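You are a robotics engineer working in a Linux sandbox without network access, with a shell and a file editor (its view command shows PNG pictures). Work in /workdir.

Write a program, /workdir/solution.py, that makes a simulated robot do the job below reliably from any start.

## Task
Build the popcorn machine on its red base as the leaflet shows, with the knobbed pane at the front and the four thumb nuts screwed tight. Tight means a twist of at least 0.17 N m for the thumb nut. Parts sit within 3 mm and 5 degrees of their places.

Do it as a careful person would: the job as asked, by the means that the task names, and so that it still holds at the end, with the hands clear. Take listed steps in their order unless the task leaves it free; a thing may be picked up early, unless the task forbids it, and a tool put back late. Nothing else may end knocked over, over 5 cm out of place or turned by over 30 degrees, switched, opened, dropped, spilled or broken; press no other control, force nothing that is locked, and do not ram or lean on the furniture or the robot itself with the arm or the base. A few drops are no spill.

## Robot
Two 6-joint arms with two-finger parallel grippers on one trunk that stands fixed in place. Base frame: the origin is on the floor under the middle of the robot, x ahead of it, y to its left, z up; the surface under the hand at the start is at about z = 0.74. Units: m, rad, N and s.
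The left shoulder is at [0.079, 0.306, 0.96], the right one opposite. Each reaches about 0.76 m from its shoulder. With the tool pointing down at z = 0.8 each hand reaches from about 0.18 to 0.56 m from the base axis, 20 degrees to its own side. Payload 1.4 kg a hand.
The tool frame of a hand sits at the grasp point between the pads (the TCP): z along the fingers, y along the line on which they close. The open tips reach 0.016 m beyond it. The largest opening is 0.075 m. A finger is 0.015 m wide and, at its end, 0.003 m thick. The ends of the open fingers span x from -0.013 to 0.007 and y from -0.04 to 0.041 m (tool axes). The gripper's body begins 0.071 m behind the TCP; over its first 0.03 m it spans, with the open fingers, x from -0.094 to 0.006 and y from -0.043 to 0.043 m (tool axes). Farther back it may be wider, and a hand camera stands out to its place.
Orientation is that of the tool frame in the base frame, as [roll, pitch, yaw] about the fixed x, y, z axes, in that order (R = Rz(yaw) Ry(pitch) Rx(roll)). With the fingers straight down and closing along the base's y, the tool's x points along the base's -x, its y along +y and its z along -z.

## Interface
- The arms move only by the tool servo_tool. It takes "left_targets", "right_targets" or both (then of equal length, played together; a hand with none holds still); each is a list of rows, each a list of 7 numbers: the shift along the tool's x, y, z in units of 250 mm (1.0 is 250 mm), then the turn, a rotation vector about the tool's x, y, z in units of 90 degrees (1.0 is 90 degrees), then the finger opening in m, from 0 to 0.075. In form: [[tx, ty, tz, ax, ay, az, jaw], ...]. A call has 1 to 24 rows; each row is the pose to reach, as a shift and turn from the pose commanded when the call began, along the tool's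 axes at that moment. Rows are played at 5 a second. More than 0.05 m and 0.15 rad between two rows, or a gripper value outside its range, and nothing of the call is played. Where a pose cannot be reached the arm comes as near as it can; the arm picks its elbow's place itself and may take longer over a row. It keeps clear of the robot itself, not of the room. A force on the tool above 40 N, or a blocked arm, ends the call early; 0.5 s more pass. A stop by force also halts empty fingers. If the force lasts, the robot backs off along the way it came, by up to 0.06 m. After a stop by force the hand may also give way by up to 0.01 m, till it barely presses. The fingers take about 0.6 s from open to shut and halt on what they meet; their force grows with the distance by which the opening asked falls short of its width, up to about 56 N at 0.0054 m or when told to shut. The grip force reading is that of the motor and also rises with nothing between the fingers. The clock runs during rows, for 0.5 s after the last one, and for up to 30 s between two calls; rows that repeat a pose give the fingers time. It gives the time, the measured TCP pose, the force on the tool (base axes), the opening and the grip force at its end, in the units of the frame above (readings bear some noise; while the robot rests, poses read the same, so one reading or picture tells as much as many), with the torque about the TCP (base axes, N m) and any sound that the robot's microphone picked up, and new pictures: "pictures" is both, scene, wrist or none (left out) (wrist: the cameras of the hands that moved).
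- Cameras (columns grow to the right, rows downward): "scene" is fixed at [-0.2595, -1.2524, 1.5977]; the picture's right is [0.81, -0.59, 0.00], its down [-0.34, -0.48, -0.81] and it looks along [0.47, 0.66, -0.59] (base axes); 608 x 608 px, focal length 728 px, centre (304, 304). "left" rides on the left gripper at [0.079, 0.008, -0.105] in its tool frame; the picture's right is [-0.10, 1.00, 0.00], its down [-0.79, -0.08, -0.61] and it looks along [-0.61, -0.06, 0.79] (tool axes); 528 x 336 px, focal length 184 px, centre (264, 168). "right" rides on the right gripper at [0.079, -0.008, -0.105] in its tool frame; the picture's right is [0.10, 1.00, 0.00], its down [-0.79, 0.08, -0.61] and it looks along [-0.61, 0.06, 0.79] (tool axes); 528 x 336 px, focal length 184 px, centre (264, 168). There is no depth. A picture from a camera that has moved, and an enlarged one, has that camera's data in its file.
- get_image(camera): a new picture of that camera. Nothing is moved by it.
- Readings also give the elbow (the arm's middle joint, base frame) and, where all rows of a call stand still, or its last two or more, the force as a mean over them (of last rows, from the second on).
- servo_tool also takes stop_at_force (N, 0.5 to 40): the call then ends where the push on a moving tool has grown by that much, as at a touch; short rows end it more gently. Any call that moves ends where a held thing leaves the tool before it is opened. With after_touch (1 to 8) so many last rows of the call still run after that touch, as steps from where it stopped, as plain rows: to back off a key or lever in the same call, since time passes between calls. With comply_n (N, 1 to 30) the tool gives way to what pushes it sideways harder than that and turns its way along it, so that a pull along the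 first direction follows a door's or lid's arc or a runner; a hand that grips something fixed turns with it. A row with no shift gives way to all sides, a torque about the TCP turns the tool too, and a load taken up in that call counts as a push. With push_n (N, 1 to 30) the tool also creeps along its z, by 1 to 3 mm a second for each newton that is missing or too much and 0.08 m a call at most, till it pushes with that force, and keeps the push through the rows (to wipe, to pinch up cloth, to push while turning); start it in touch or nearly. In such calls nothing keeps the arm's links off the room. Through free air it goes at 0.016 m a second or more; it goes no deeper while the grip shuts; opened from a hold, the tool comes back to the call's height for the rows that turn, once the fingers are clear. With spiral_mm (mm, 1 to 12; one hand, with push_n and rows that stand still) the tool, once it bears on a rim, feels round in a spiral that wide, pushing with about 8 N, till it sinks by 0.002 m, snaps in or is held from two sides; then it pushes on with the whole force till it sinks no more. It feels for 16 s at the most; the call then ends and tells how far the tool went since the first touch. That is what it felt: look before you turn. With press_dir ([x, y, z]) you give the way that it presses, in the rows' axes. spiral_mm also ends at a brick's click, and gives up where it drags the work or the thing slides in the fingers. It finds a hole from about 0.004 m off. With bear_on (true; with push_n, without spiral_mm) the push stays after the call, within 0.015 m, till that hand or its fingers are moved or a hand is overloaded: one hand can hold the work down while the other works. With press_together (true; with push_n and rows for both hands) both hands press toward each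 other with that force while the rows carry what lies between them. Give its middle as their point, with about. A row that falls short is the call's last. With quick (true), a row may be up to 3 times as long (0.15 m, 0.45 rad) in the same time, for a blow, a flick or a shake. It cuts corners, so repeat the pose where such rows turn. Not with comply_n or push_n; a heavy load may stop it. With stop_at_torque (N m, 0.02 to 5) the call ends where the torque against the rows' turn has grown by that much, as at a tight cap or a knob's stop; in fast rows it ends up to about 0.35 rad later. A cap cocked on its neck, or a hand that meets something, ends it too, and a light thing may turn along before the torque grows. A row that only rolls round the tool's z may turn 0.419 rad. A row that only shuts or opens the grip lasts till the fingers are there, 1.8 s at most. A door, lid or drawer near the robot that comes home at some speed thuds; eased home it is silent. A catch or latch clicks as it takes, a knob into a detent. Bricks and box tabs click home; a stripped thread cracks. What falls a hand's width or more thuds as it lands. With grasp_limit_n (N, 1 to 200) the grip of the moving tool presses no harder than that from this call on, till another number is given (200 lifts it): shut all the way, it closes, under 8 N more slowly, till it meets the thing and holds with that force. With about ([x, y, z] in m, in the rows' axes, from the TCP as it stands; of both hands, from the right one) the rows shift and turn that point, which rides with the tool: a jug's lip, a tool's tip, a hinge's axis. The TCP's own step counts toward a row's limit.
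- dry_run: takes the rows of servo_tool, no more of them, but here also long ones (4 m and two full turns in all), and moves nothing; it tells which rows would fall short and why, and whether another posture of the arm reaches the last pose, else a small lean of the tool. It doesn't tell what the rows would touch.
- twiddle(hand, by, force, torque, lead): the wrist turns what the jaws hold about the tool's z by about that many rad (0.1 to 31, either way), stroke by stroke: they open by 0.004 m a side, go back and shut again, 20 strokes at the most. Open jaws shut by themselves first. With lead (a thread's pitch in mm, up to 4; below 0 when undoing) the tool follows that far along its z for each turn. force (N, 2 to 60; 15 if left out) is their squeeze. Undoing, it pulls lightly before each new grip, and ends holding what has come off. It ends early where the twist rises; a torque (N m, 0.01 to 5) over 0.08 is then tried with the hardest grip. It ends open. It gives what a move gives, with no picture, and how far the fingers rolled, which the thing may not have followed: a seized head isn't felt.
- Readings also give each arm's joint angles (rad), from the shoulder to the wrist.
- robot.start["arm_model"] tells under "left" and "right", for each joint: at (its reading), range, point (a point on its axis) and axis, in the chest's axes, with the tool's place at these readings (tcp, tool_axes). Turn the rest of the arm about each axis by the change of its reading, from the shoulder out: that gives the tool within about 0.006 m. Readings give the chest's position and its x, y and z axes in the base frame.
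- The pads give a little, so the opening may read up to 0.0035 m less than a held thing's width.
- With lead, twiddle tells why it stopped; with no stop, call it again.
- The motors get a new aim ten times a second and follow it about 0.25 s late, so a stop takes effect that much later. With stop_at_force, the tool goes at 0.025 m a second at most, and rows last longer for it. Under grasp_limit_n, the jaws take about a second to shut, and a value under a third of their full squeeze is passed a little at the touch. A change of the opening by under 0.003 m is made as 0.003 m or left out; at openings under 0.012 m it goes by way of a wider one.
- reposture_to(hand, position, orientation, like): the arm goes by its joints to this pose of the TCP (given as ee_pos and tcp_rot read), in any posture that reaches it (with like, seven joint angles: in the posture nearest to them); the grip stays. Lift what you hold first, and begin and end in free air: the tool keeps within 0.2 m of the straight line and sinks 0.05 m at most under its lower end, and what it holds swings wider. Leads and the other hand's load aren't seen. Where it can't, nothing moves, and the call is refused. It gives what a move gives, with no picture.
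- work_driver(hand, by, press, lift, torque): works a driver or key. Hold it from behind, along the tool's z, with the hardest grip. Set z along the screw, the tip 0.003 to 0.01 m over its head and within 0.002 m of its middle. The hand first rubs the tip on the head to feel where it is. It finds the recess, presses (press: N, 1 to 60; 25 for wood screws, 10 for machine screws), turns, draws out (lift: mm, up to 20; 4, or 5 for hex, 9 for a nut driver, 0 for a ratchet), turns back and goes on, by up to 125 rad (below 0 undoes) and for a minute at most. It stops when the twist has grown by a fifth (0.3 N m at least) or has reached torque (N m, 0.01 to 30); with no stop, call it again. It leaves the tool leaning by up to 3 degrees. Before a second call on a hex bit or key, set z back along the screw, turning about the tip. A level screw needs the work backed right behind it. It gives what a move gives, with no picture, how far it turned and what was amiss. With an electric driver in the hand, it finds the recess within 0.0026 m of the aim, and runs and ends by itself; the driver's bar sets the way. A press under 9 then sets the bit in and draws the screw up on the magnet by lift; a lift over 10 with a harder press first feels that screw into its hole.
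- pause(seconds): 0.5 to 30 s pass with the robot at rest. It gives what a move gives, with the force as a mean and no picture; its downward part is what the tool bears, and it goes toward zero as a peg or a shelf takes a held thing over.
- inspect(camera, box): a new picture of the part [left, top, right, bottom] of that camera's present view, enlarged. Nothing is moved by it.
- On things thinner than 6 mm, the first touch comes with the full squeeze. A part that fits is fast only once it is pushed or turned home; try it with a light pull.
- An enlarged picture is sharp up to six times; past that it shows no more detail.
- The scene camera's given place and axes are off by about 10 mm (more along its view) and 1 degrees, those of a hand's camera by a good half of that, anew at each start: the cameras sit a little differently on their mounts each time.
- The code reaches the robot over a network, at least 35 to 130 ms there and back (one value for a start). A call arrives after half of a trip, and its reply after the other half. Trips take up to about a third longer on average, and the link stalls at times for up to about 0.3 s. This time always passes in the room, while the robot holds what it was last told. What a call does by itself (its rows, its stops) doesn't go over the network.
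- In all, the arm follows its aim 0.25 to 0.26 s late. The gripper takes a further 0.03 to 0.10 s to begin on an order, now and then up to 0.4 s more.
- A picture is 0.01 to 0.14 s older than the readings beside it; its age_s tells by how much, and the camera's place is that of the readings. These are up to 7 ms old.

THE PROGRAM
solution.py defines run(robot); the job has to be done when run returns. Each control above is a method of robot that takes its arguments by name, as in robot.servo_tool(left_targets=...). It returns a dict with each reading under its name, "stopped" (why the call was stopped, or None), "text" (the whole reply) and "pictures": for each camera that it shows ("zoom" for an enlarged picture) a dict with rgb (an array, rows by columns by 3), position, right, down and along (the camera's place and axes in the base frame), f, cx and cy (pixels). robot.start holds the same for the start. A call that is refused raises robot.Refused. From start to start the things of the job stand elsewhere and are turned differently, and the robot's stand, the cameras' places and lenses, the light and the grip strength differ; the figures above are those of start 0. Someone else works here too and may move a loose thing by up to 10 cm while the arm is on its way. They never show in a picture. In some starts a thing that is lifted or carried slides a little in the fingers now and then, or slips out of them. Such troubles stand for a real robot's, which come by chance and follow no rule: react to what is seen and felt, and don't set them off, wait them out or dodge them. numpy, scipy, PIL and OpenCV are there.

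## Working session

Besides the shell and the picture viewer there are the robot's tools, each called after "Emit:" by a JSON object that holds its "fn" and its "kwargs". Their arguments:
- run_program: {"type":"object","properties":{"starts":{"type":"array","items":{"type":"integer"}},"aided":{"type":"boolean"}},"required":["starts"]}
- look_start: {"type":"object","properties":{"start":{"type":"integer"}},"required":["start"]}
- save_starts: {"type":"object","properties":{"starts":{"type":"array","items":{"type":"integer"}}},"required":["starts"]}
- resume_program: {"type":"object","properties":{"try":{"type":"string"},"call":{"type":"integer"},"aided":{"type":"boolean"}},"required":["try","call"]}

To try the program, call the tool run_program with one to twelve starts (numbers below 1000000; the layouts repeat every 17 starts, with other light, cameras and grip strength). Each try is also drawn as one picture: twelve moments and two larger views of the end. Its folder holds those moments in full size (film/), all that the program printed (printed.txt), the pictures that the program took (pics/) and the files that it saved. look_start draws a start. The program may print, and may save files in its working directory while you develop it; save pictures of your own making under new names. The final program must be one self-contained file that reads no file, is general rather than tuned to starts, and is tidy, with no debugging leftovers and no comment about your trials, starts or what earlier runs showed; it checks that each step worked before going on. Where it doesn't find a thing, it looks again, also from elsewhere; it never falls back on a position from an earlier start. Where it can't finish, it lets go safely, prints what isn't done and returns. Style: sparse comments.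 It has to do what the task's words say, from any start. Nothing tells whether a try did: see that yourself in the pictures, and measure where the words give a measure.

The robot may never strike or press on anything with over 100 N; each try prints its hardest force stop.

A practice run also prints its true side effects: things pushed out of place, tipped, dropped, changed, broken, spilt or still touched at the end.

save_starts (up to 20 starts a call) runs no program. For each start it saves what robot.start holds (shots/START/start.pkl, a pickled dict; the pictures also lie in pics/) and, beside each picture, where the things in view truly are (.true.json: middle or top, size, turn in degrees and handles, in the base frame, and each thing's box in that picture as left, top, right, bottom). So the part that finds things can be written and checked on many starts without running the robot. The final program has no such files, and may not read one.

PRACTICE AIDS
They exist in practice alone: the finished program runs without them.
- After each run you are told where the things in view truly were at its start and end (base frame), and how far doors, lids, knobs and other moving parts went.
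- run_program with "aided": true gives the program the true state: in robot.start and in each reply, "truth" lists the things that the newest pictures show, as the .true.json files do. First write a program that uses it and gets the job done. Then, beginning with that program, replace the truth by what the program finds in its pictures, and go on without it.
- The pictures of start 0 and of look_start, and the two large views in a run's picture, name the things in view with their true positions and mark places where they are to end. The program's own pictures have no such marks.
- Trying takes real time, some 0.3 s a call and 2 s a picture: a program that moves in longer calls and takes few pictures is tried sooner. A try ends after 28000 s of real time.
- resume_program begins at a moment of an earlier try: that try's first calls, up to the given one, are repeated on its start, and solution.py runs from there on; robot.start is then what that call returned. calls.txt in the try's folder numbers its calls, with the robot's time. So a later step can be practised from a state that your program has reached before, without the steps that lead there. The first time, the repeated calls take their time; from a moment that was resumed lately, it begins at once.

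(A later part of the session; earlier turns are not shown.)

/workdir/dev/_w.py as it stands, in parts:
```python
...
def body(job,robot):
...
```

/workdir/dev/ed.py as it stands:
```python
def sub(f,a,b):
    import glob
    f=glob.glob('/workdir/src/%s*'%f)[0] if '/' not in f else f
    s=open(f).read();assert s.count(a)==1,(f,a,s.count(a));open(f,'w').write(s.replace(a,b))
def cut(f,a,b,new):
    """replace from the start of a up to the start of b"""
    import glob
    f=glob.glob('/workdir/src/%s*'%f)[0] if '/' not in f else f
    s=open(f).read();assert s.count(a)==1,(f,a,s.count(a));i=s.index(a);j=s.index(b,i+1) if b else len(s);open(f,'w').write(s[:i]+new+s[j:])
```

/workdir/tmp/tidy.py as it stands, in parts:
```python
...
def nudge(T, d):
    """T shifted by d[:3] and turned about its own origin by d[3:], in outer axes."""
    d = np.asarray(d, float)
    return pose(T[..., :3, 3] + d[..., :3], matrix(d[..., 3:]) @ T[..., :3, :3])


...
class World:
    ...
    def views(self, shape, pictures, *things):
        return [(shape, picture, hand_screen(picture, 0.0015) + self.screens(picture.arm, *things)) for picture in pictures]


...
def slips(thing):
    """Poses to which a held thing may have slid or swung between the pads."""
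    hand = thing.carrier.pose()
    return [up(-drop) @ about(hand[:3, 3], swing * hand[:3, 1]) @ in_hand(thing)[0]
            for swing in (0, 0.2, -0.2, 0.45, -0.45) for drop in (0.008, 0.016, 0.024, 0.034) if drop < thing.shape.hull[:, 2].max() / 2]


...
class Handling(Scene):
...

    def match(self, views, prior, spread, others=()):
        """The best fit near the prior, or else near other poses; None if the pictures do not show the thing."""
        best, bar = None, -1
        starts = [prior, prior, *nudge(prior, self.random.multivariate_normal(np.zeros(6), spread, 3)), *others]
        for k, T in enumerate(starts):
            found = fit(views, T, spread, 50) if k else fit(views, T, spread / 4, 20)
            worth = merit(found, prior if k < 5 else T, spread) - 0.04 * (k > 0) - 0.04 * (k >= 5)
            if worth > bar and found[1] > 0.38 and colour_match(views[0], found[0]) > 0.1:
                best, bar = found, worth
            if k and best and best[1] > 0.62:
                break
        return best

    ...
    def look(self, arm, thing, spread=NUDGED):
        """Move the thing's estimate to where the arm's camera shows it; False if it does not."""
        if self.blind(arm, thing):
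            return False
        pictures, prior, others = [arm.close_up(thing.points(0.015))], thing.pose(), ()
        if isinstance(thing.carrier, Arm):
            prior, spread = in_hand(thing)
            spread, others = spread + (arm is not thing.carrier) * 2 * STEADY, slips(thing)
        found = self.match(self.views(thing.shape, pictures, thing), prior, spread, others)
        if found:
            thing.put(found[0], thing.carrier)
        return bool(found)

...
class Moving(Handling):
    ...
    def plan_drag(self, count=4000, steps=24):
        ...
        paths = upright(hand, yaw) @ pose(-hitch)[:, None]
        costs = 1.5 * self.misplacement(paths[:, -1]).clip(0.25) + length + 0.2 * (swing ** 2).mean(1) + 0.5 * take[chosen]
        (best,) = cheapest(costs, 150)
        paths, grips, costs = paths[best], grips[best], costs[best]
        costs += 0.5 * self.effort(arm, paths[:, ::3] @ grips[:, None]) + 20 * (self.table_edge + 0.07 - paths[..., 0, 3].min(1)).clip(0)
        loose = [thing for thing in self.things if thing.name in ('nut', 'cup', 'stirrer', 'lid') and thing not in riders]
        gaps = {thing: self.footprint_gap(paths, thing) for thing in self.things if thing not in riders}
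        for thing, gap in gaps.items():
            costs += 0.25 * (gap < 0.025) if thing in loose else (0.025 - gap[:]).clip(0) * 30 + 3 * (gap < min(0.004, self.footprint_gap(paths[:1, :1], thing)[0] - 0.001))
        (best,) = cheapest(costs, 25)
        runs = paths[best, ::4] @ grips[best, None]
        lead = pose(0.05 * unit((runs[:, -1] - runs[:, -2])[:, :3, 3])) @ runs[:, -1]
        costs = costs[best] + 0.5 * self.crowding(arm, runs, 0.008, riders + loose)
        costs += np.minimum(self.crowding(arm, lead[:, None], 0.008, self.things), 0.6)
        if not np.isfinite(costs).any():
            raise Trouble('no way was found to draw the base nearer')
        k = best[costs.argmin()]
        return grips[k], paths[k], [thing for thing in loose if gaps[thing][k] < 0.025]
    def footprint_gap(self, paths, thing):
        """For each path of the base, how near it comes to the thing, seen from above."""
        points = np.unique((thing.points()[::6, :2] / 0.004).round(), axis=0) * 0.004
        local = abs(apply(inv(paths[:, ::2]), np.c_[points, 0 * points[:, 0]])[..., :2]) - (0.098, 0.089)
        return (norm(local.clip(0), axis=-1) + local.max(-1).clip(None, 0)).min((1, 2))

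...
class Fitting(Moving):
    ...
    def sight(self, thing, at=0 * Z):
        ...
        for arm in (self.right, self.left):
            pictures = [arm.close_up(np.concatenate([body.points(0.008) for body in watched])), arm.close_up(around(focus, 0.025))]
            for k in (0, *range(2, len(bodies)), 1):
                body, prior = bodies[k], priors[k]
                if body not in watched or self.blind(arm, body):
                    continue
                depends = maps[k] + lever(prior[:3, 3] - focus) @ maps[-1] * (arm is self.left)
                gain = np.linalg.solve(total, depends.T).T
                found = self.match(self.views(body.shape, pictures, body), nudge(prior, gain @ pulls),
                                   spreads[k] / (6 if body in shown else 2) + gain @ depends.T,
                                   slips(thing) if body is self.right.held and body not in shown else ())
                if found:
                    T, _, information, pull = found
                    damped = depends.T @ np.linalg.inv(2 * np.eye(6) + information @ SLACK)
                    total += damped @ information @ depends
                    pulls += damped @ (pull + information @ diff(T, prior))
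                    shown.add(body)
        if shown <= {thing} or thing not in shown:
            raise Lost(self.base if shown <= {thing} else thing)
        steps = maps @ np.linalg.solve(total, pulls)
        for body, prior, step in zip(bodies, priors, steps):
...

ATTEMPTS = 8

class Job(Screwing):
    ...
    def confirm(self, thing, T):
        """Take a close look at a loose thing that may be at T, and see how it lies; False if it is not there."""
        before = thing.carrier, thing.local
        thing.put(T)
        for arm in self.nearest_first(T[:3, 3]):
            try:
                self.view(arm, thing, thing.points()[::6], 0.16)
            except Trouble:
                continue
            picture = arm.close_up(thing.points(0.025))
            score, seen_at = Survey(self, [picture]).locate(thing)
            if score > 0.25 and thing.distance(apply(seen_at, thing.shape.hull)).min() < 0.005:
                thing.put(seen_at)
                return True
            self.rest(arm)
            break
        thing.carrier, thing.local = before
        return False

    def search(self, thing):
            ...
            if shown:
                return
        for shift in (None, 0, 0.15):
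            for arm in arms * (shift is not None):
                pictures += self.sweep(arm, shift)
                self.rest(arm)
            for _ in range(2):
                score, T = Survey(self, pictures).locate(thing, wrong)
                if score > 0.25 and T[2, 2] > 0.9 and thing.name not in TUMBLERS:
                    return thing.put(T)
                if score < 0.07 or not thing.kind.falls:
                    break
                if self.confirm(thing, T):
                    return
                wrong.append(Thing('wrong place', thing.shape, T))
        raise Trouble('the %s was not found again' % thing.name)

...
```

```bash
cd /workdir && cp -r src src_bak13 && cd dev && python - <<'E'
from ed import *
sub('80','ATTEMPTS = 8','''ATTEMPTS = 12


def clear_enough(thing, score):
    """Whether a score from the search means that the thing is there; small parts score low."""
    return score > {'nut': 0.15, 'stirrer': 0.18, 'heater': 0.2}.get(thing.name, 0.25)''')
sub('80','if score > 0.25 and thing.distance','if clear_enough(thing, score) and thing.distance')
sub('80','if score > 0.25 and T[2, 2] > 0.9','if clear_enough(thing, score) and T[2, 2] > 0.9')
sub('78','''                found = self.match(self.views(body.shape, pictures, body), nudge(prior, gain @ pulls),
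                                   spreads[k] / (6 if body in shown else 2) + gain @ depends.T,
                                   slips(thing) if body is self.right.held and body not in shown else ())
                if found:
''','''                expected, spread = nudge(prior, gain @ pulls), spreads[k] / (6 if body in shown else 2) + gain @ depends.T
                found = self.match(self.views(body.shape, pictures, body), expected, spread,
                                   slips(thing) if body is self.right.held and body not in shown else ())
                if found and (body is thing or abs(found[0] - expected)[2, 3] < 0.008):
''')
sub('74','def match(self, views, prior, spread, others=()):','def match(self, views, prior, spread, others=(), least=0.38):')
sub('74','found[1] > 0.38 and','found[1] > least and')
sub('74','''        found = self.match(self.views(thing.shape, pictures, thing), prior, spread, others)
''','''        racked = thing.kind.passable and thing.carrier is None
        found = self.match(self.views(thing.shape, pictures, thing), prior, spread, others, 0.3 if racked else 0.38)
''')
sub('76','''            costs += 0.25 * (gap < 0.025) if thing in loose else (0.025 - gap[:]).clip(0) * 30 + 3 * (gap < min(0.004, self.footprint_gap(paths[:1, :1], thing)[0] - 0.001))
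''','''            touch = min(0.004, self.footprint_gap(paths[:1, :1], thing)[0] - 0.001)
            costs += 0.25 * (gap < 0.025) if thing in loose else (0.025 - gap).clip(0) * 30 + 3 * (gap < touch)
''')
E
cd .. && cat dev/t44.py | head -40; grep -h "sight" runs/036_start{39,42,48}/log.txt | head -8
```

```text
import re,glob,sys,numpy as np
np.set_printoptions(precision=1,suppress=True,linewidth=200)
rows=[];S=[]
for d in sorted(glob.glob('/workdir/runs/%s*'%sys.argv[1])):
    step=0;pend=[]
    for l in open(d+'/log.txt'):
        m=re.search(r'STEP (\d+)',l)
        if m: step=int(m[1])
        m=re.search(r'fit (\d+)_(\d+) ([a-z ]+)/(.) (\S+) (\S+) \[(.*)\]',l)
        if m: pend.append((d[-2:],step,int(m[1]),int(m[2]),m[3],m[4],float(m[5]),np.array(m[7].split(),float)))
        m=re.match(r'\[(\d+)\]    sight \[(.*?)\] \[(.*?)\] \[(.*?)\]',l)
        if m:
            rows+=[p for p in pend if p[2]>=int(m[1])-2];pend=[];S.append((d[-2:],step,int(m[1]),*(np.array(m[k].split(),float) for k in(2,3,4))))
print(len(S),'sights')
for name in('base','post','roof','frame'):
    for cam in'rl':
        R=[r for r in rows if r[4]==name and r[5]==cam and r[6]>0 and not(name=='post' and r[1]<9) and not(name=='roof' and r[1]<14)];D=np.array([r[7] for r in R])
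        print(name,cam,len(R),'xy',np.percentile(np.linalg.norm(D[:,:2],axis=1),(50,90,99,100)),'z',np.percentile(abs(D[:,2]),(50,90,99,100)))
print('big base moves')
for s in S:
    if np.linalg.norm(s[3][:3])>6.5: print(*s)
print('big left errors')
for s in S:
    if np.linalg.norm(s[5][:3])>10: print(*s)
for r in rows:
    if r[4]=='base' and r[6]>0 and np.linalg.norm(r[7][:3])>(8 if r[5]=='r' else 11): print(*r)
[145]    sight [-2.2  0.6  0.  -0.5  1.9 -1.1] [-0.  -0.1  0.  -2.6  3.5 -1.4] [ 3.5 -1.6  1.2 -2.4  5.2 -3.8]
[150]    sight [ 0.4  0.4  0.7  0.4 -0.5  0.3] [ 0.   0.   0.  -0.1  0.9  0.1] [ 3.1 -1.7  0.5 -2.4  5.2 -4. ]
[160]    sight [-0.6 -1.8 -0.8  1.6  1.3 -0.5] [  0.3  -0.9  -0.5   7.4 -39.6   0.7] [ 2.7 -0.8  0.7 -3.5  5.  -3.5]
[171]    sight [ 1.2 -0.6 -0.5 -1.7 -2.2  1.2] [ 1.1 -0.4 -0.5 -0.4 -7.8  0.5] [ 0.8  1.2  0.6 -2.3 -2.5  1.3]
[199]    sight [ 0.1 -0.1  0.8 -1.8  0.2  0.1] [-1.  -0.4  0.2  0.6  5.5 -1.5] [-0.8 -1.2 -1.9 -7.   2.6 -5.4]
[204]    sight [ 0.8 -1.6 -0.3  1.6 -0.4 -1.9] [ 0.1 -0.4  0.2 -2.  -3.1  3. ] [-1.7  0.7 -0.9 -6.3  3.9 -3.6]
[214]    sight [-0.9  0.9  0.7 -1.3  1.7 -0.6] [-1.3  0.8  0.7  6.   8.6  1.2] [-1.  -0.1 -1.3 -3.7  6.4 -4.6]
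[260]    sight [ 0.4  1.6 -1.1  3.9 -3.6 -1. ] [ 0.7  0.4 -0.2  7.7 -2.4 -1. ] [ 0.7  1.   1.5 -1.1 15.3 -1.2]
```

```bash
cd /workdir && python dev/t44.py 036 | head -40; cat build.sh; cat dev/sim.py | head -60; grep -n "self.look(" src/*.py; grep -n "kind" src/50_world.py
```

```text
1121 sights
base r 513 xy [0.9 2.1 5.2 7.9] z [ 0.5  1.5  3.9 15.4]
base l 777 xy [ 2.1  4.3  7.4 12.4] z [ 0.9  3.2  5.9 15.9]
post r 402 xy [0.7 2.1 3.7 5.5] z [0.4 1.4 3.4 5.1]
post l 836 xy [ 0.3  1.9  5.3 10. ] z [0.2 1.4 3.6 9.3]
roof r 297 xy [0.9 2.5 4.  4.8] z [0.6 1.8 3.1 5.2]
roof l 303 xy [3.2 5.3 6.7 7.5] z [1.7 4.1 5.9 6.1]
frame r 107 xy [1.3 3.5 4.7 5.3] z [0.2 1.4 3.1 3.3]
frame l 150 xy [0.4 1.5 3.6 3.7] z [0.1 0.9 2.6 2.8]
big base moves
39 12 1194 [ 5.2 -2.   3.8 -1.7 -3.3  4.1] [ 4.  -2.2  4.5 -5.8 -0.7  5.1] [-5.8  0.3 -3.5 -0.1  6.2 -7.6]
39 13 1265 [-4.9 -4.5 -4.3  6.9  2.8 -1.1] [-0.1 -0.3 -0.1 -3.1 -3.7  2.8] [-0.9  3.8  0.  -2.3  5.5 -4.3]
66 10 848 [-7.1 -2.6  1.4 -2.1  3.1 -4.3] [ -1.4  -2.   -0.1 -15.4  28.8  -2.3] [ 1.2 -1.7  1.9  1.1 -1.7  0.5]
66 11 923 [  0.9  -1.2 -15.4  -2.7  -0.6   1.1] [ 0.4 -0.6  3.  10.4  4.1 -0.6] [ 2.3 -3.5 -2.5 -0.8 -1.   2.3]
66 11 934 [-1.2 -2.3  7.4 -2.4  5.5 -0.9] [  4.4  -1.1  -5.1 -13.    0.   -2.2] [ 1.3  0.2  3.2 -0.8  2.2 -3.1]
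66 11 958 [ 1.1 -0.4  9.2  3.6 -3.2  0.1] [-4.1 -0.9  2.8  7.8  0.6 -4.2] [ 0.9  0.  -0.6  0.1 -2.9 -0.4]
big left errors
66 11 992 [-1.6 -0.4  2.8  0.1 -0.2  0.8] [ -1.7  -1.  -11.1   4.    7.4  -1.5] [ 3.6 -0.6 11.  -2.2 -1.7 -1.8]
66 10 815 312 base r 0.6 [ 4.1  6.3  4.3 -3.7 -4.4 -2.2]
66 11 921 371 base r 0.89 [ -3.2  -3.7 -15.4  -0.7  -3.7   2.7]
66 11 932 378 base r 0.68 [ -0.2  -1.4 -10.6   2.2   6.9   0.5]
66 11 992 432 base l 0.52 [ 2.9 -3.8 13.4  7.4 -6.7 -4.8]
66 13 1216 613 base l 0.73 [ 7.7 -9.7  2.3  6.7 -5.4  0.7]
68 11 828 322 base l 0.67 [  3.8  -4.4 -10.8  -3.4  -5.5   2.7]
68 13 974 418 base l 0.57 [  9.8   0.6 -15.9 -12.2  -1.8  12.5]
#!/bin/bash
# ./build.sh [wrapper.py] : concatenates src (and the development harness and a wrapper) into solution.py
cd /workdir; cat src/*.py > solution.py
if [ -n "$1" ]; then cat dev/harness.py dev/$1 >> solution.py; fi
python -m py_compile solution.py && wc -l < solution.py
# smoke test on a kinematic mock: python dev/sim.py CHECKPOINT [first step]
exec(open('/workdir/dev/fake.py').read())
import traceback,os
np.set_printoptions(precision=1)
V=[int(os.environ.get("V",0))]
def log(*a):
    if V[0] or str(a[0]).split()[0] in('TROUBLE','pass','relay','direct','strokes','drag') and a[0]!='drag': print('   ',*a,flush=True)
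def seen(*a): pass
def shot(*a): pass
def probe(*a): pass
def where_from(job):
    tb=traceback.extract_tb(sys.exc_info()[2]);return '>'.join(f.name for f in tb)+':%d'%tb[-1].lineno
class Spy: n=0
class Mock:
    class Refused(Exception): pass
    def __init__(s,job):
        s.job=job;s.start=job.left.robot.start;s.t=0;s.pics=0;s.calls=0;s.last={'right_ft_torque':0,'right_grip_force':0}
        s.q={a.name:a.q.copy() for a in(job.left,job.right)};s.cmd={a.name:forward(a.aim,a.side) for a in(job.left,job.right)};s.gap={a.name:a.gap for a in(job.left,job.right)}
        for a in(job.left,job.right): a.robot=s;a.bias=0*a.bias
    def reply(s):
        s.calls+=1;out={'stopped':None}
        for n,side in(('left',1),('right',-1)):
            T=forward(s.q[n],side);out.update({n+'_ee_pos':T[:3,3],n+'_tcp_rot':Rotation.from_matrix(T[:3,:3]).as_euler('xyz'),n+'_finger_gap':s.gap[n],n+'_ft_force':[0,0,0],n+'_ft_torque':[0,0,getattr(s,'tz',0)]})
        return out
    def servo_tool(s,left_targets=None,right_targets=None,**o):
        n='left' if left_targets else 'right';arm=getattr(s.job,n);rows=np.array(left_targets or right_targets);assert len(rows)<=24
        prev=np.eye(4)
        for r in rows:
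            D=pose(r[:3]*.25,matrix(r[3:6]*PI/2));d=diff(D,prev);prev=D
            if norm(d[:3])>.05*(3 if o.get('quick') else 1) or norm(d[3:])>.15*(3 if o.get('quick') else 1): raise s.Refused('step')
            T=s.cmd[n]@D;a=inverse(T,arm.side)[0];s.q[n]=s.q[n].clip(a-DEADBAND,a+DEADBAND)
        s.cmd[n]=T;s.t+=len(rows)*.2+.6
        if rows[-1,6]>0: s.gap[n]=rows[-1,6]
        elif not arm.held: s.gap[n]=min((t for t in s.job.things if t.kind),key=lambda t:t.distance(apply(arm.pose(),[(0,0,.012)]))[0]).kind.width
        return s.reply()
    def reposture_to(s,hand,position,orientation,like):
        s.cmd[hand]=pose(position,Rotation.from_euler('xyz',orientation).as_matrix());return s.reply()
    def get_image(s,camera,key=None):
        s.pics+=1;arm=getattr(s.job,camera);T=forward(s.q[camera],arm.side)@arm.given_mount
        return {'pictures':{key or camera:dict(s.start['pictures'][camera],position=T[:3,3],right=T[:3,0],down=T[:3,1],along=T[:3,2])}}
    def inspect(s,camera,box): return s.get_image(camera,'zoom')
class Test(Job):
    k=0
    def match(s,views,prior,spread,others=()): return prior,.7,np.diag([1e7]*3+[1e4]*3),np.zeros(6)
    def bear(s,poses,force=0*Z,at=0*Z): Job.bear(s,poses)
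    def drag(s,grip,path): s.base.put(path[-1])
    def misfit(s,*a): Job.misfit(s,*a);return 0
    def pinch(s,*a): s.k+=1;s.right.robot.tz=.5*(s.k>3);Job.pinch(s,*a)
    def tighten(s,*a): s.k=0;Job.tighten(s,*a)
    def settle(s,T,d): Job.settle(s,T,d+.004);Job.settle(s,T,d);return True
    def catch(s,*a): Job.catch(s,*a);return True
    def on_stud(s,*a): Job.on_stud(s,*a);return True
    def lodge(s,*a): Job.lodge(s,*a);return True
    def let_go(s,arm,carrier=None,**k):
        th=arm.held;Job.let_go(s,arm,carrier,**k)
    def install(s,thing,goal,depth):
        Job.install(s,thing,goal,depth);thing.local=thing.goal
arg=sys.argv[1]
job=fakeworld(int(arg)) if arg.isdigit() else fakejob('/workdir/runs/'+arg)
job.drags=int(os.environ.get("DRAGS",0));job.__class__=Test;m=Mock(job);job.mates=[];job.doubt=0
src/74_handling.py:139:            if not self.look(arm, thing, NUDGED + spread_of(0, 15)):
src/74_handling.py:147:            if not self.look(arm, thing, spread):
src/74_handling.py:166:        self.look(arm, thing)
src/76_moving.py:298:            if not self.look(self.right, self.base, 4 * NUDGED):
src/80_job.py:121:            shown = self.look(arm, thing, 2 * NUDGED)
8:        self.kind, self.grip, self.goal, self.home = None, None, T, T
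```

```bash
cd /workdir && sed -i 's/def match(s,views,prior,spread,others=()):/def match(s,views,prior,spread,others=(),least=0):/' dev/sim.py && tail -n +61 dev/sim.py; cat dev/load.py; head -5 dev/fake.py; python final.py; time python dev/sim.py 029_start21/cp_drag.pkl 12 | grep -v "^   "
```

```text
for t in job.things:
    t.goal=t.home=t.local;t.dropped=False
done=sum(t.fitted for t in job.things);first=int(sys.argv[2]) if len(sys.argv)>2 else 0
for k,step in enumerate(job.steps()):
    if k<done: continue
    if k<first:
        t=min((t for t in job.named(step[0]) if not t.fitted),key=lambda t:t.pose()[0,3]);t.carrier=job.base;t.local=t.goal=upright(np.array(step[1])*MM,step[2]);t.fitted=True;continue
    t0,s0,p0,c0=time.time(),m.t,m.pics,m.calls
    try: job.step(*step)
    except Trouble as e: print('FAILED',e);break
    print(k,step[0],'cpu %.0f sim %.0f pics %d calls %d'%(time.time()-t0,m.t-s0,m.pics-p0,m.calls-c0),flush=True)
job.withdraw()
import glob,sys,pickle
sys.path.insert(0,'/workdir/dev')
for _f in sorted(glob.glob('/workdir/src/*.py')): exec(compile(open(_f).read(),_f,'exec'))
np.set_printoptions(precision=3,suppress=True,linewidth=200)
from util import mont
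import inspect as _insp
def defaults(f): return {k:v.default for k,v in _insp.signature(f).parameters.items() if v.default is not _insp._empty and not isinstance(v.default,bool)}
def draw(views,T,z=1,gamma=1):
    shape,pic,screens=views
    im=cv2.resize(np.uint8((pic.rgb/255.)**gamma*255),None,fx=z,fy=z,interpolation=cv2.INTER_CUBIC)
    for u,v in edge_points(shape,T,pic,screens,5)[1]: cv2.circle(im,(int(((u+.5)*z-.5)*16),int(((v+.5)*z-.5)*16)),9,(0,255,255),-1,cv2.LINE_AA,4)
    return im
def fitdims(make,par,obs,R=(8,5,3,3),free=None,sd=3.):
    """obs: [T, [(kwargs,picture,screens)], spread]"""
    par=dict(par);keys=free or list(par);T0=[o[0].copy() for o in obs];n=len(keys)
    for reach in R:
        B=[];cache={}
        for m,(T,views,spread) in enumerate(obs):
            for kw,p,sc in views:
                key=str(kw)
                if key not in cache: cache[key]=[make(**kw,**par)]+[make(**kw,**{**par,k:par[k]+.1}) for k in keys]
                sh,*alt=cache[key];pts,px,nr=edge_points(sh,T,p,sc,3)
                if not len(pts): continue
                eye=apply(inv(T),p.T[:3,3]);S=sh.segments(eye);L=apply(inv(T),pts);D=S[:,1]-S[:,0]
                t=np.clip(((L[:,None]-S[:,0])*D).sum(2)/((D*D).sum(1)+1e-18),0,1);i=norm(S[:,0]+t[...,None]*D-L[:,None],axis=2).argmin(1);t=t[np.arange(len(i)),i][:,None]
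                J=np.zeros((len(pts),n+6*len(obs)));J[:,n+6*m:n+6*m+6]=edge_jacobian(p,T,pts,nr)
                for k,a in enumerate(alt):
                    A=a.segments(eye)[i];J[:,k]=((p.project(apply(T,A[:,0]+t*(A[:,1]-A[:,0])))-px)*nr).sum(1)/.1
                B.append((J,*edge_candidates(p,px,nr,reach+2)))
        J,C,Q=map(np.concatenate,zip(*B));d=np.zeros(J.shape[1])
        P=np.diag(np.concatenate([[sd]*n]+[o[2] for o in obs])**-2.);e=np.concatenate([[0]*n]+[diff(a,o[0]) for a,o in zip(T0,obs)])
        for sig in np.geomspace(reach/2,max(reach/6,.6),10):
            r,w=soft_match(C-(J@d)[:,None],Q,sig);H=J.T@(J*w[:,None])+P;d+=np.linalg.solve(H,J.T@(w*r)+P@(e-d))
        for k,key in enumerate(keys): par[key]+=d[k]
        for m,o in enumerate(obs): o[0]=nudge(o[0],d[n+6*m:n+6*m+6])
    s=np.sqrt(np.diag(np.linalg.inv(H)))
    print(', '.join('%s=%.2f(%.2f)'%(k,par[k],x) for k,x in zip(keys,s)))
    return par
exec(open('/workdir/dev/load.py').read())
import time,types
def log(*a): pass
def fakejob(path='/workdir/runs/013_start7/cp_learn.pkl',cls=None):
    n,things,arms,rest,start=pickle.load(open(path,'rb'));robot=types.SimpleNamespace(start=start);job=(cls or Job)(robot);vars(job).update(rest)
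lines 2403 longest 157
dev names ['seen']
unused defs []
unused globals []
unused attributes []
12 knobbed pane cpu 2 sim 58 pics 21 calls 29
13 roof cpu 2 sim 51 pics 16 calls 23
14 nut cpu 3 sim 105 pics 20 calls 48
15 nut cpu 2 sim 121 pics 20 calls 57
16 nut cpu 4 sim 120 pics 20 calls 57
17 nut cpu 9 sim 159 pics 24 calls 75
18 cup cpu 5 sim 52 pics 16 calls 25
19 sign cpu 4 sim 79 pics 22 calls 44
real	0m32.728s
user	0m35.252s
sys	0m0.891s
```

```bash
cd /workdir && cat src/40_arm.py src/50_world.py
```

```text
# ---------------------------------------------------------------- one arm

OPEN = 0.075
STIFFNESS = np.array([80, 80, 80, 10, 10, 10])
DEADBAND = np.array([5.5, 12, 7.5, 6, 6, 7.5]) * 1e-3
GIVE = np.array([0, 0.8, 1.1, 4, 3.5, 0]) * 1e-3
BEND = np.array([0.08, 0.07, 0.09, 0.04, 0.035, 0.03])
SAG = np.array([10, 45, 35, 80, 80, 50]) * 1e-3
LASH = np.array([1.9, 0, 0, 0, 0, 1.1]) * 1e-3
ARM_BALLS = [(1, (0, 0, z), 0.05) for z in (0, .07, .14, .2, .264)]
ARM_BALLS += [(2, (-.06, 0, z), 0.04) for z in (0, .06, .12, .18, .245)] + [(3, (0, 0, .074), 0.048)]


class Arm:
    """Moves one arm by its joints and keeps the difference between read and true angles."""

    def __init__(self, robot, name):
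        self.robot, self.name, self.side = robot, name, 1 if name == 'left' else -1
        self.aim, self.bias = None, np.zeros(3)
        self.read(robot.start)
        self.given_mount = inv(self.read_pose) @ self.camera_of(robot.start['pictures'][name])
        self.mount, self.offset, self.give, self.shift = self.given_mount, np.zeros(6), GIVE, np.zeros(3)
        self.aim, self.first, self.in_step = self.q, self.q, False
        self.sag = np.zeros(6)
        self.jaw, self.held, self.grey = OPEN, None, np.full(3, 95.0)

    @staticmethod
    def camera_of(data):
        return pose(data['position'], Rotation.from_matrix(np.c_[data['right'], data['down'], data['along']]).as_matrix())

    def read(self, reply):
        angles = Rotation.from_euler('xyz', reply[self.name + '_tcp_rot'])
        self.read_pose = pose(reply[self.name + '_ee_pos'], angles.as_matrix())
        self.take(pose(self.bias) @ self.read_pose)
        self.gap, self.load, self.torque = (reply[self.name + key] for key in ('_finger_gap', '_ft_force', '_ft_torque'))

    def take(self, T):
        self.q = inverse(T, self.side)[0]
        if self.aim is not None:
            lag = self.aim - self.q
            self.q -= LASH * np.tanh(lag / 0.002) + BEND * (lag - lag.clip(-DEADBAND, DEADBAND))

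    def error(self, q):
        return self.offset + self.give * weight_torque(q, self.side)

    def pose(self, q=None):
        q = self.q if q is None else q
        return pose(self.shift) @ forward(q + self.error(q), self.side)

    def balls(self, q, jaw):
        """Centres and radii of spheres that fill the arm; the hand's come first."""
        F, hand = frames(q + self.error(q), self.side), hand_balls(jaw, self.side)
        links = np.stack([apply(F[link], at) for link, at, _ in ARM_BALLS], -2)
        return np.concatenate([apply(F[6], hand[:, :3]), links], -2) + self.shift, np.r_[hand[:, 3], [r for _, _, r in ARM_BALLS]]

    def joints(self, T):
        """The readings at which the tool truly has these poses, and the room left to the limits."""
        q, room = inverse(pose(-self.shift) @ T, self.side)
        q = q - self.error(q)
        return q, np.minimum(room, np.minimum(q - LOW, HIGH - q).min(-1))

    def photo(self, box=None):
        if box is None:
            data = self.robot.get_image(camera=self.name)['pictures'][self.name]
        else:
            data = self.robot.inspect(camera=self.name, box=[float(v) for v in box])['pictures']['zoom']
        T = self.camera_of(data) @ inv(self.given_mount)
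        self.bias = (T - self.read_pose)[:3, 3].clip(-0.002, 0.002)
        self.take(T)
        return Picture(data, self)

    def pixels(self, points, q=None):
        """Where points lie in the camera's whole view, and how far ahead of it."""
        lens = self.robot.start['pictures'][self.name]
        local = apply(inv(self.pose(q) @ self.mount), points)
        return lens['f'] * local[..., :2] / np.maximum(local[..., 2:], MM) + (lens['cx'], lens['cy']), local[..., 2]

    def view_size(self):
        return np.array(self.robot.start['pictures'][self.name]['rgb'].shape[1::-1])

    def close_up(self, points, most=5.0):
        size = self.view_size()
        pixels = self.pixels(points)[0].clip(0, size)
        low, high = pixels.min(0), pixels.max(0)
        span = size * np.clip(((high - low + 16) / size).max(), 1 / most, 1)
        corner = ((low + high - span) / 2).clip(0, size - span)
        return self.photo([*corner, *(corner + span)])

    def resync(self):
        """Give the arm an absolute aim: its rows are relative to the last one, and stray over long moves and stops."""
        q = self.aim.clip(LOW + 0.02, HIGH - 0.02)
        T, s = forward(q, self.side), -self.side
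        like = [s * q[0], q[1], 0, q[2], q[3], s * q[4] + PI / 2, s * q[5]]
        try:
            reply = self.robot.reposture_to(hand=self.name, position=T[:3, 3].tolist(), like=[float(a) for a in like],
                                            orientation=Rotation.from_matrix(T[:3, :3]).as_euler('xyz').tolist())
        except self.robot.Refused:
            return
        self.aim, self.in_step = q, not reply['stopped']
        self.read(reply)

    def rows_between(self, first, last):
        T = forward(np.linspace(first, last, 7), self.side)
        steps = diff(T[1:], T[:-1])
        return 6 * max(norm(steps[:, :3], axis=1).max() / 0.047, norm(steps[:, 3:], axis=1).max() / 0.142)

    def send(self, aims, jaw=None, **options):
        """Play joint aims, a row each; long steps are split. False if the arm did not get through."""
        self.jaw = self.jaw if jaw is None else float(np.clip(jaw, 0, OPEN))
        if not self.in_step:
            self.resync()
        rows = [self.aim]
        for aim in np.clip(aims, LOW + 0.005, HIGH - 0.005):
            rows += list(np.linspace(rows[-1], aim, 2 + int(self.rows_between(rows[-1], aim)))[1:])
        for first in range(1, len(rows), 24):
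            batch = np.array(rows[first:first + 24])
            steps = diff(inv(forward(self.aim, self.side)) @ forward(batch, self.side), np.eye(4))
            table = np.c_[steps[:, :3] / 0.25, steps[:, 3:] / (PI / 2), [self.jaw] * len(batch)]
            reply = self.robot.servo_tool(**{self.name + '_targets': table.tolist()}, **options)
            self.aim = batch[-1]
            self.read(reply)
            through = not reply['stopped'] and not any(key.startswith(self.name + ' hand') for key in reply)
            if not through:
                self.aim, self.in_step = self.q + self.sag, False
            if self.held and self.gap < self.held.kind.least:
                thing, self.held, self.sag = self.held, None, 0 * self.sag
                thing.put(thing.pose())
                thing.dropped = True
                raise Lost(thing)
            if not through:
                return False
        return True

    def glide(self, path, speed=1.0):
        """Follow joint waypoints, easing into and out of each leg."""
        rows, start = [], self.aim
        for goal in np.asarray(path) + self.sag:
            pace = np.r_[0.4, np.ones(int(1.09 * self.rows_between(start, goal) / speed)), 0.4]
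            rows += list(start + (np.cumsum(pace) / pace.sum())[:, None] * (goal - start))
            start = goal
        through, self.in_step = self.send(rows + rows[-1:]), False
        return through

    def levers(self, q, at):
        """Joint torques for a unit force along each axis, at a point that rides with the tool."""
        J = jacobian(q, self.side)
        return J[..., :3] + np.cross(J[..., 3:], (forward(q, self.side)[..., :3, :3] @ at)[..., None, :])

    def steer(self, poses, force=0 * Z, at=0 * Z, **options):
        """Follow tool poses, a row each, leading each joint through its friction and bearing on with the force."""
        path, way, mark, aims = self.joints(np.reshape(poses, (-1, 4, 4)))[0], np.zeros(6), self.q, []
        for q, push in zip(path, np.broadcast_to(force, (len(path), 3))):
            moved = abs(q - mark) > 0.001
            way, mark = np.where(moved, np.sign(q - mark), way), np.where(moved, q, mark)
            aims.append(q + self.sag + way * DEADBAND + self.levers(q, at) @ push / STIFFNESS)
        return self.send(aims, **options)

    def line(self, goal, step=0.012, **options):
        far = diff(goal, self.pose())
        return self.steer(between(self.pose(), goal, 2 + int(max(norm(far[:3]), norm(far[3:]) * 0.2) / step)), **options)

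    def reach(self, goal, tolerance=0.002, step=0.012):
        """Go straight to a pose in free air, learning how much the arm sags."""
        sag = self.sag
        for attempt, worst in enumerate((1, 0.018, 0.01, 0.007)):
            if not self.line(goal, step) or norm(diff(goal, self.pose())[:3]) > worst:
                break
            miss = self.joints(goal)[0] - self.q
            self.sag = (self.sag + miss ** 3 / (miss ** 2 + 0.005 ** 2)).clip(-SAG, SAG)
            if norm(diff(goal, self.pose()) * (1, 1, 1, 0.2, 0.2, 0.2)) < tolerance + 0.004 * (attempt > 1):
                return
        if norm(diff(goal, self.pose()) * (1, 1, 1, 0.2, 0.2, 0.2)) > tolerance + 0.004:
            log('  HELD', diff(goal, self.pose()) * 1000, self.sag * 1000, (self.aim - self.q) * 1000, attempt)
            self.sag = sag
            raise Trouble('the %s arm is held back' % self.name)

    def force(self, at=0 * Z):
        """The force that the tool exerts, from how far the soft joints are held back."""
        weight = 1 / (DEADBAND * STIFFNESS)
        return np.linalg.lstsq(self.levers(self.q, at) * weight[:, None], (self.aim - self.q - self.sag) / DEADBAND, rcond=None)[0]

    def grip(self, jaw, rows=4, **options):
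        return self.send([self.aim] * rows, jaw, **options)


# ---------------------------------------------------------------- things and free paths

class Thing:
    """A part, whose pose is kept relative to what carries it: the table, a hand or the base."""

    def __init__(self, name, shape, T, carrier=None):
        self.name, self.shape, self.carrier, self.local = name, shape, carrier, T
        self.kind, self.grip, self.goal, self.home = None, None, T, T
        self.fitted = self.dropped = False
        self.turns = 0.0

    def pose(self):
        return self.local if self.carrier is None else self.carrier.pose() @ self.local

    def put(self, T, carrier=None):
        self.carrier, self.local = carrier, T if carrier is None else inv(carrier.pose()) @ T

    def lies(self):
        return (self.home if isinstance(self.carrier, Arm) else self.pose())[2, 2] < 0.6

    def foot(self):
        return self.shape.hull[self.shape.hull[:, 2] < 0.006]

    def points(self, margin=0.0):
        return (apply(self.pose(), self.shape.hull)[:, None] + np.r_[np.eye(3), -np.eye(3)] * margin).reshape(-1, 3)

    def distance(self, points, T=None, within=0.1):
        local = apply(inv(self.pose() if T is None else T), points.reshape(-1, 3))
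        hull = self.shape.hull
        out = norm(np.maximum(np.maximum(hull.min(0) - local, local - hull.max(0)), 0), axis=1)
        near = out < within
        out[near] = np.maximum(self.shape.distance(local[near]), np.where(out[near] > 0, out[near], -1))
        return out.reshape(points.shape[:-1])


BODY = [Thing('crossbar', Shape().block(310, 860, 760, 852), np.eye(4)), Thing('mast', Shape().drum(70, 852, 70, 1600, (-40, 0)), np.eye(4))]
BODY += [Thing('shoulder', Shape().drum(110, 852, 110, 1010, (60, 300 * side)), np.eye(4)) for side in (-1, 1)]


class World:
    def __init__(self, robot):
        self.left, self.right = Arm(robot, 'left'), Arm(robot, 'right')
        self.table, self.things, self.mates, self.doubt = 0.74, [], [], 0.0
        self.random = np.random.default_rng(0)

    def other(self, arm):
        return self.left if arm is self.right else self.right

    def clearance(self, arm, q, jaw, skip=(), load=None, partner=True, extra=()):
        """Least distance from the arm, and from a load (thing, pose in the tool), to everything else."""
        q = np.atleast_2d(q)
        centres, radii = arm.balls(q, jaw)
        own = np.arange(len(radii)) >= len(radii) - len(ARM_BALLS)
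        if load:
            points = apply(arm.pose(q) @ load[1], load[0].shape.hull)
            centres = np.concatenate([centres, points], 1)
            radii, own = np.r_[radii, np.zeros(points.shape[1])], np.r_[own, np.zeros(points.shape[1], bool)]
            skip = (*skip, load[0])
        least = (centres[..., 2] - radii).min(1) - self.table
        for part in BODY:
            least = np.minimum(least, (part.distance(centres[:, ~own]) - (radii + 0.012 * (radii != CAMERA * MM))[~own]).min(1))
        for thing in (*self.things, *extra):
            if thing not in skip:
                least = np.minimum(least, (thing.distance(centres) - radii).min(1))
        return np.minimum(least, self.apart(arm, centres, radii + 0.018 * own, self.other(arm).q) - 0.005) if partner else least

    def apart(self, arm, centres, radii, q):
        """How far sets of spheres are from the other arm at these joint angles."""
        other, least = self.other(arm), np.full(len(centres), 0.15)
        theirs, sizes = other.balls(q, other.gap)
        sizes[-len(ARM_BALLS):] += 0.018
        near = norm(centres[:, ::4, None] - theirs[::4], axis=-1).min((1, 2)) < 0.3
        least[near] = (norm(centres[near, :, None] - theirs, axis=-1) - radii[:, None] - sizes).min((1, 2), initial=1)
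        return least

    def route(self, arm, goal, margin=0.025):
        """Joint waypoints to the goal through free air, by growing a tree from either end."""
        load, jaw, draw = arm.held and (arm.held, arm.held.local), max(arm.gap, arm.jaw), self.random
        ends = np.array([arm.q, goal])
        at_ends = self.clearance(arm, ends, jaw, load=load)

        def span(a, b):
            return norm((a - b) * (0.45, 0.4, 0.35, 0.22, 0.18, 0.13), axis=-1)

        def advance(a, b):
            """The share of the way from a to b that is free."""
            shares = np.linspace(0, 1, 3 + int(span(a, b) / 0.012))
            for stride in (4, 1):
                q = a + shares[::stride, None] * (b - a)
                need = np.minimum(margin, (at_ends - 0.002 + 6 * margin * span(q[:, None], ends)).min(1))
                blocked = np.flatnonzero(self.clearance(arm, q, jaw, load=load) < need)
                shares = shares[:max(blocked[0] * stride - 1, 1)] if len(blocked) else shares
            return shares[-1]

        def grow(tree, target):
            path = min(tree, key=lambda path: span(path[-1], target))
            share = advance(path[-1], target)
            if share == 1 or share * span(path[-1], target) > 0.02:
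                tree.append(path + [path[-1] + share * (target - path[-1])])
            return share == 1

        trees = [[arm.q]], [[goal]]
        if advance(*ends) == 1:
            return [goal]
        for k in range(160):
            mine, scatter = trees[k % 2], min(0.1 + k / 120, 0.6)
            if k % 4 < 2:
                lift, back = ((0, 0.05), (0.06, 0), (0.04, 0.04), (0.12, 0), (0, 0.1), (0.12, 0.05))[k // 4 % 6]
                T = arm.pose(mine[draw.integers(len(mine))][-1])
                target = arm.joints(pose(lift * Z) @ T @ pose(-back * Z))[0]
            else:
                target = arm.q + draw.random() * (goal - arm.q) + scatter * draw.normal((0, -1, 0, -1, 0, 0))
            grow(mine, target.clip(np.maximum(LOW + 0.06, (-9, -9, 0.5, -9, -9, -9)), HIGH - 0.06))
            if grow(trees[1 - k % 2], mine[-1][-1]):
                rest, path = trees[0][-1] + trees[1][-1][-2::-1], []
                while len(rest) > 1:
                    rest = next((rest[j:] for j in range(len(rest) - 1, 1, -1) if advance(rest[0], rest[j]) == 1), rest[1:])
                    path.append(rest[0])
                return path
        if margin > 0.008:
            return self.route(arm, goal, margin / 2)
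        raise Trouble('no free way for the %s arm' % arm.name)

    def travel(self, arm, goal):
        if not arm.glide(self.route(arm, goal), 0.7 if arm.held else 1.0):
            raise Trouble('the %s arm was stopped on its way' % arm.name)

    def screens(self, arm, *things):
        """What may hide these things from the arm's camera, apart from its own hand."""
        out = [(other.shape, other.pose(), 0.001) for other in self.things if other not in things and len(other.shape.lines)]
        return out + [(hand_solids(self.other(arm).gap), self.other(arm).pose(), 0.003)]

    def views(self, shape, pictures, *things):
        return [(shape, picture, hand_screen(picture, 0.0015) + self.screens(picture.arm, *things)) for picture in pictures]
```

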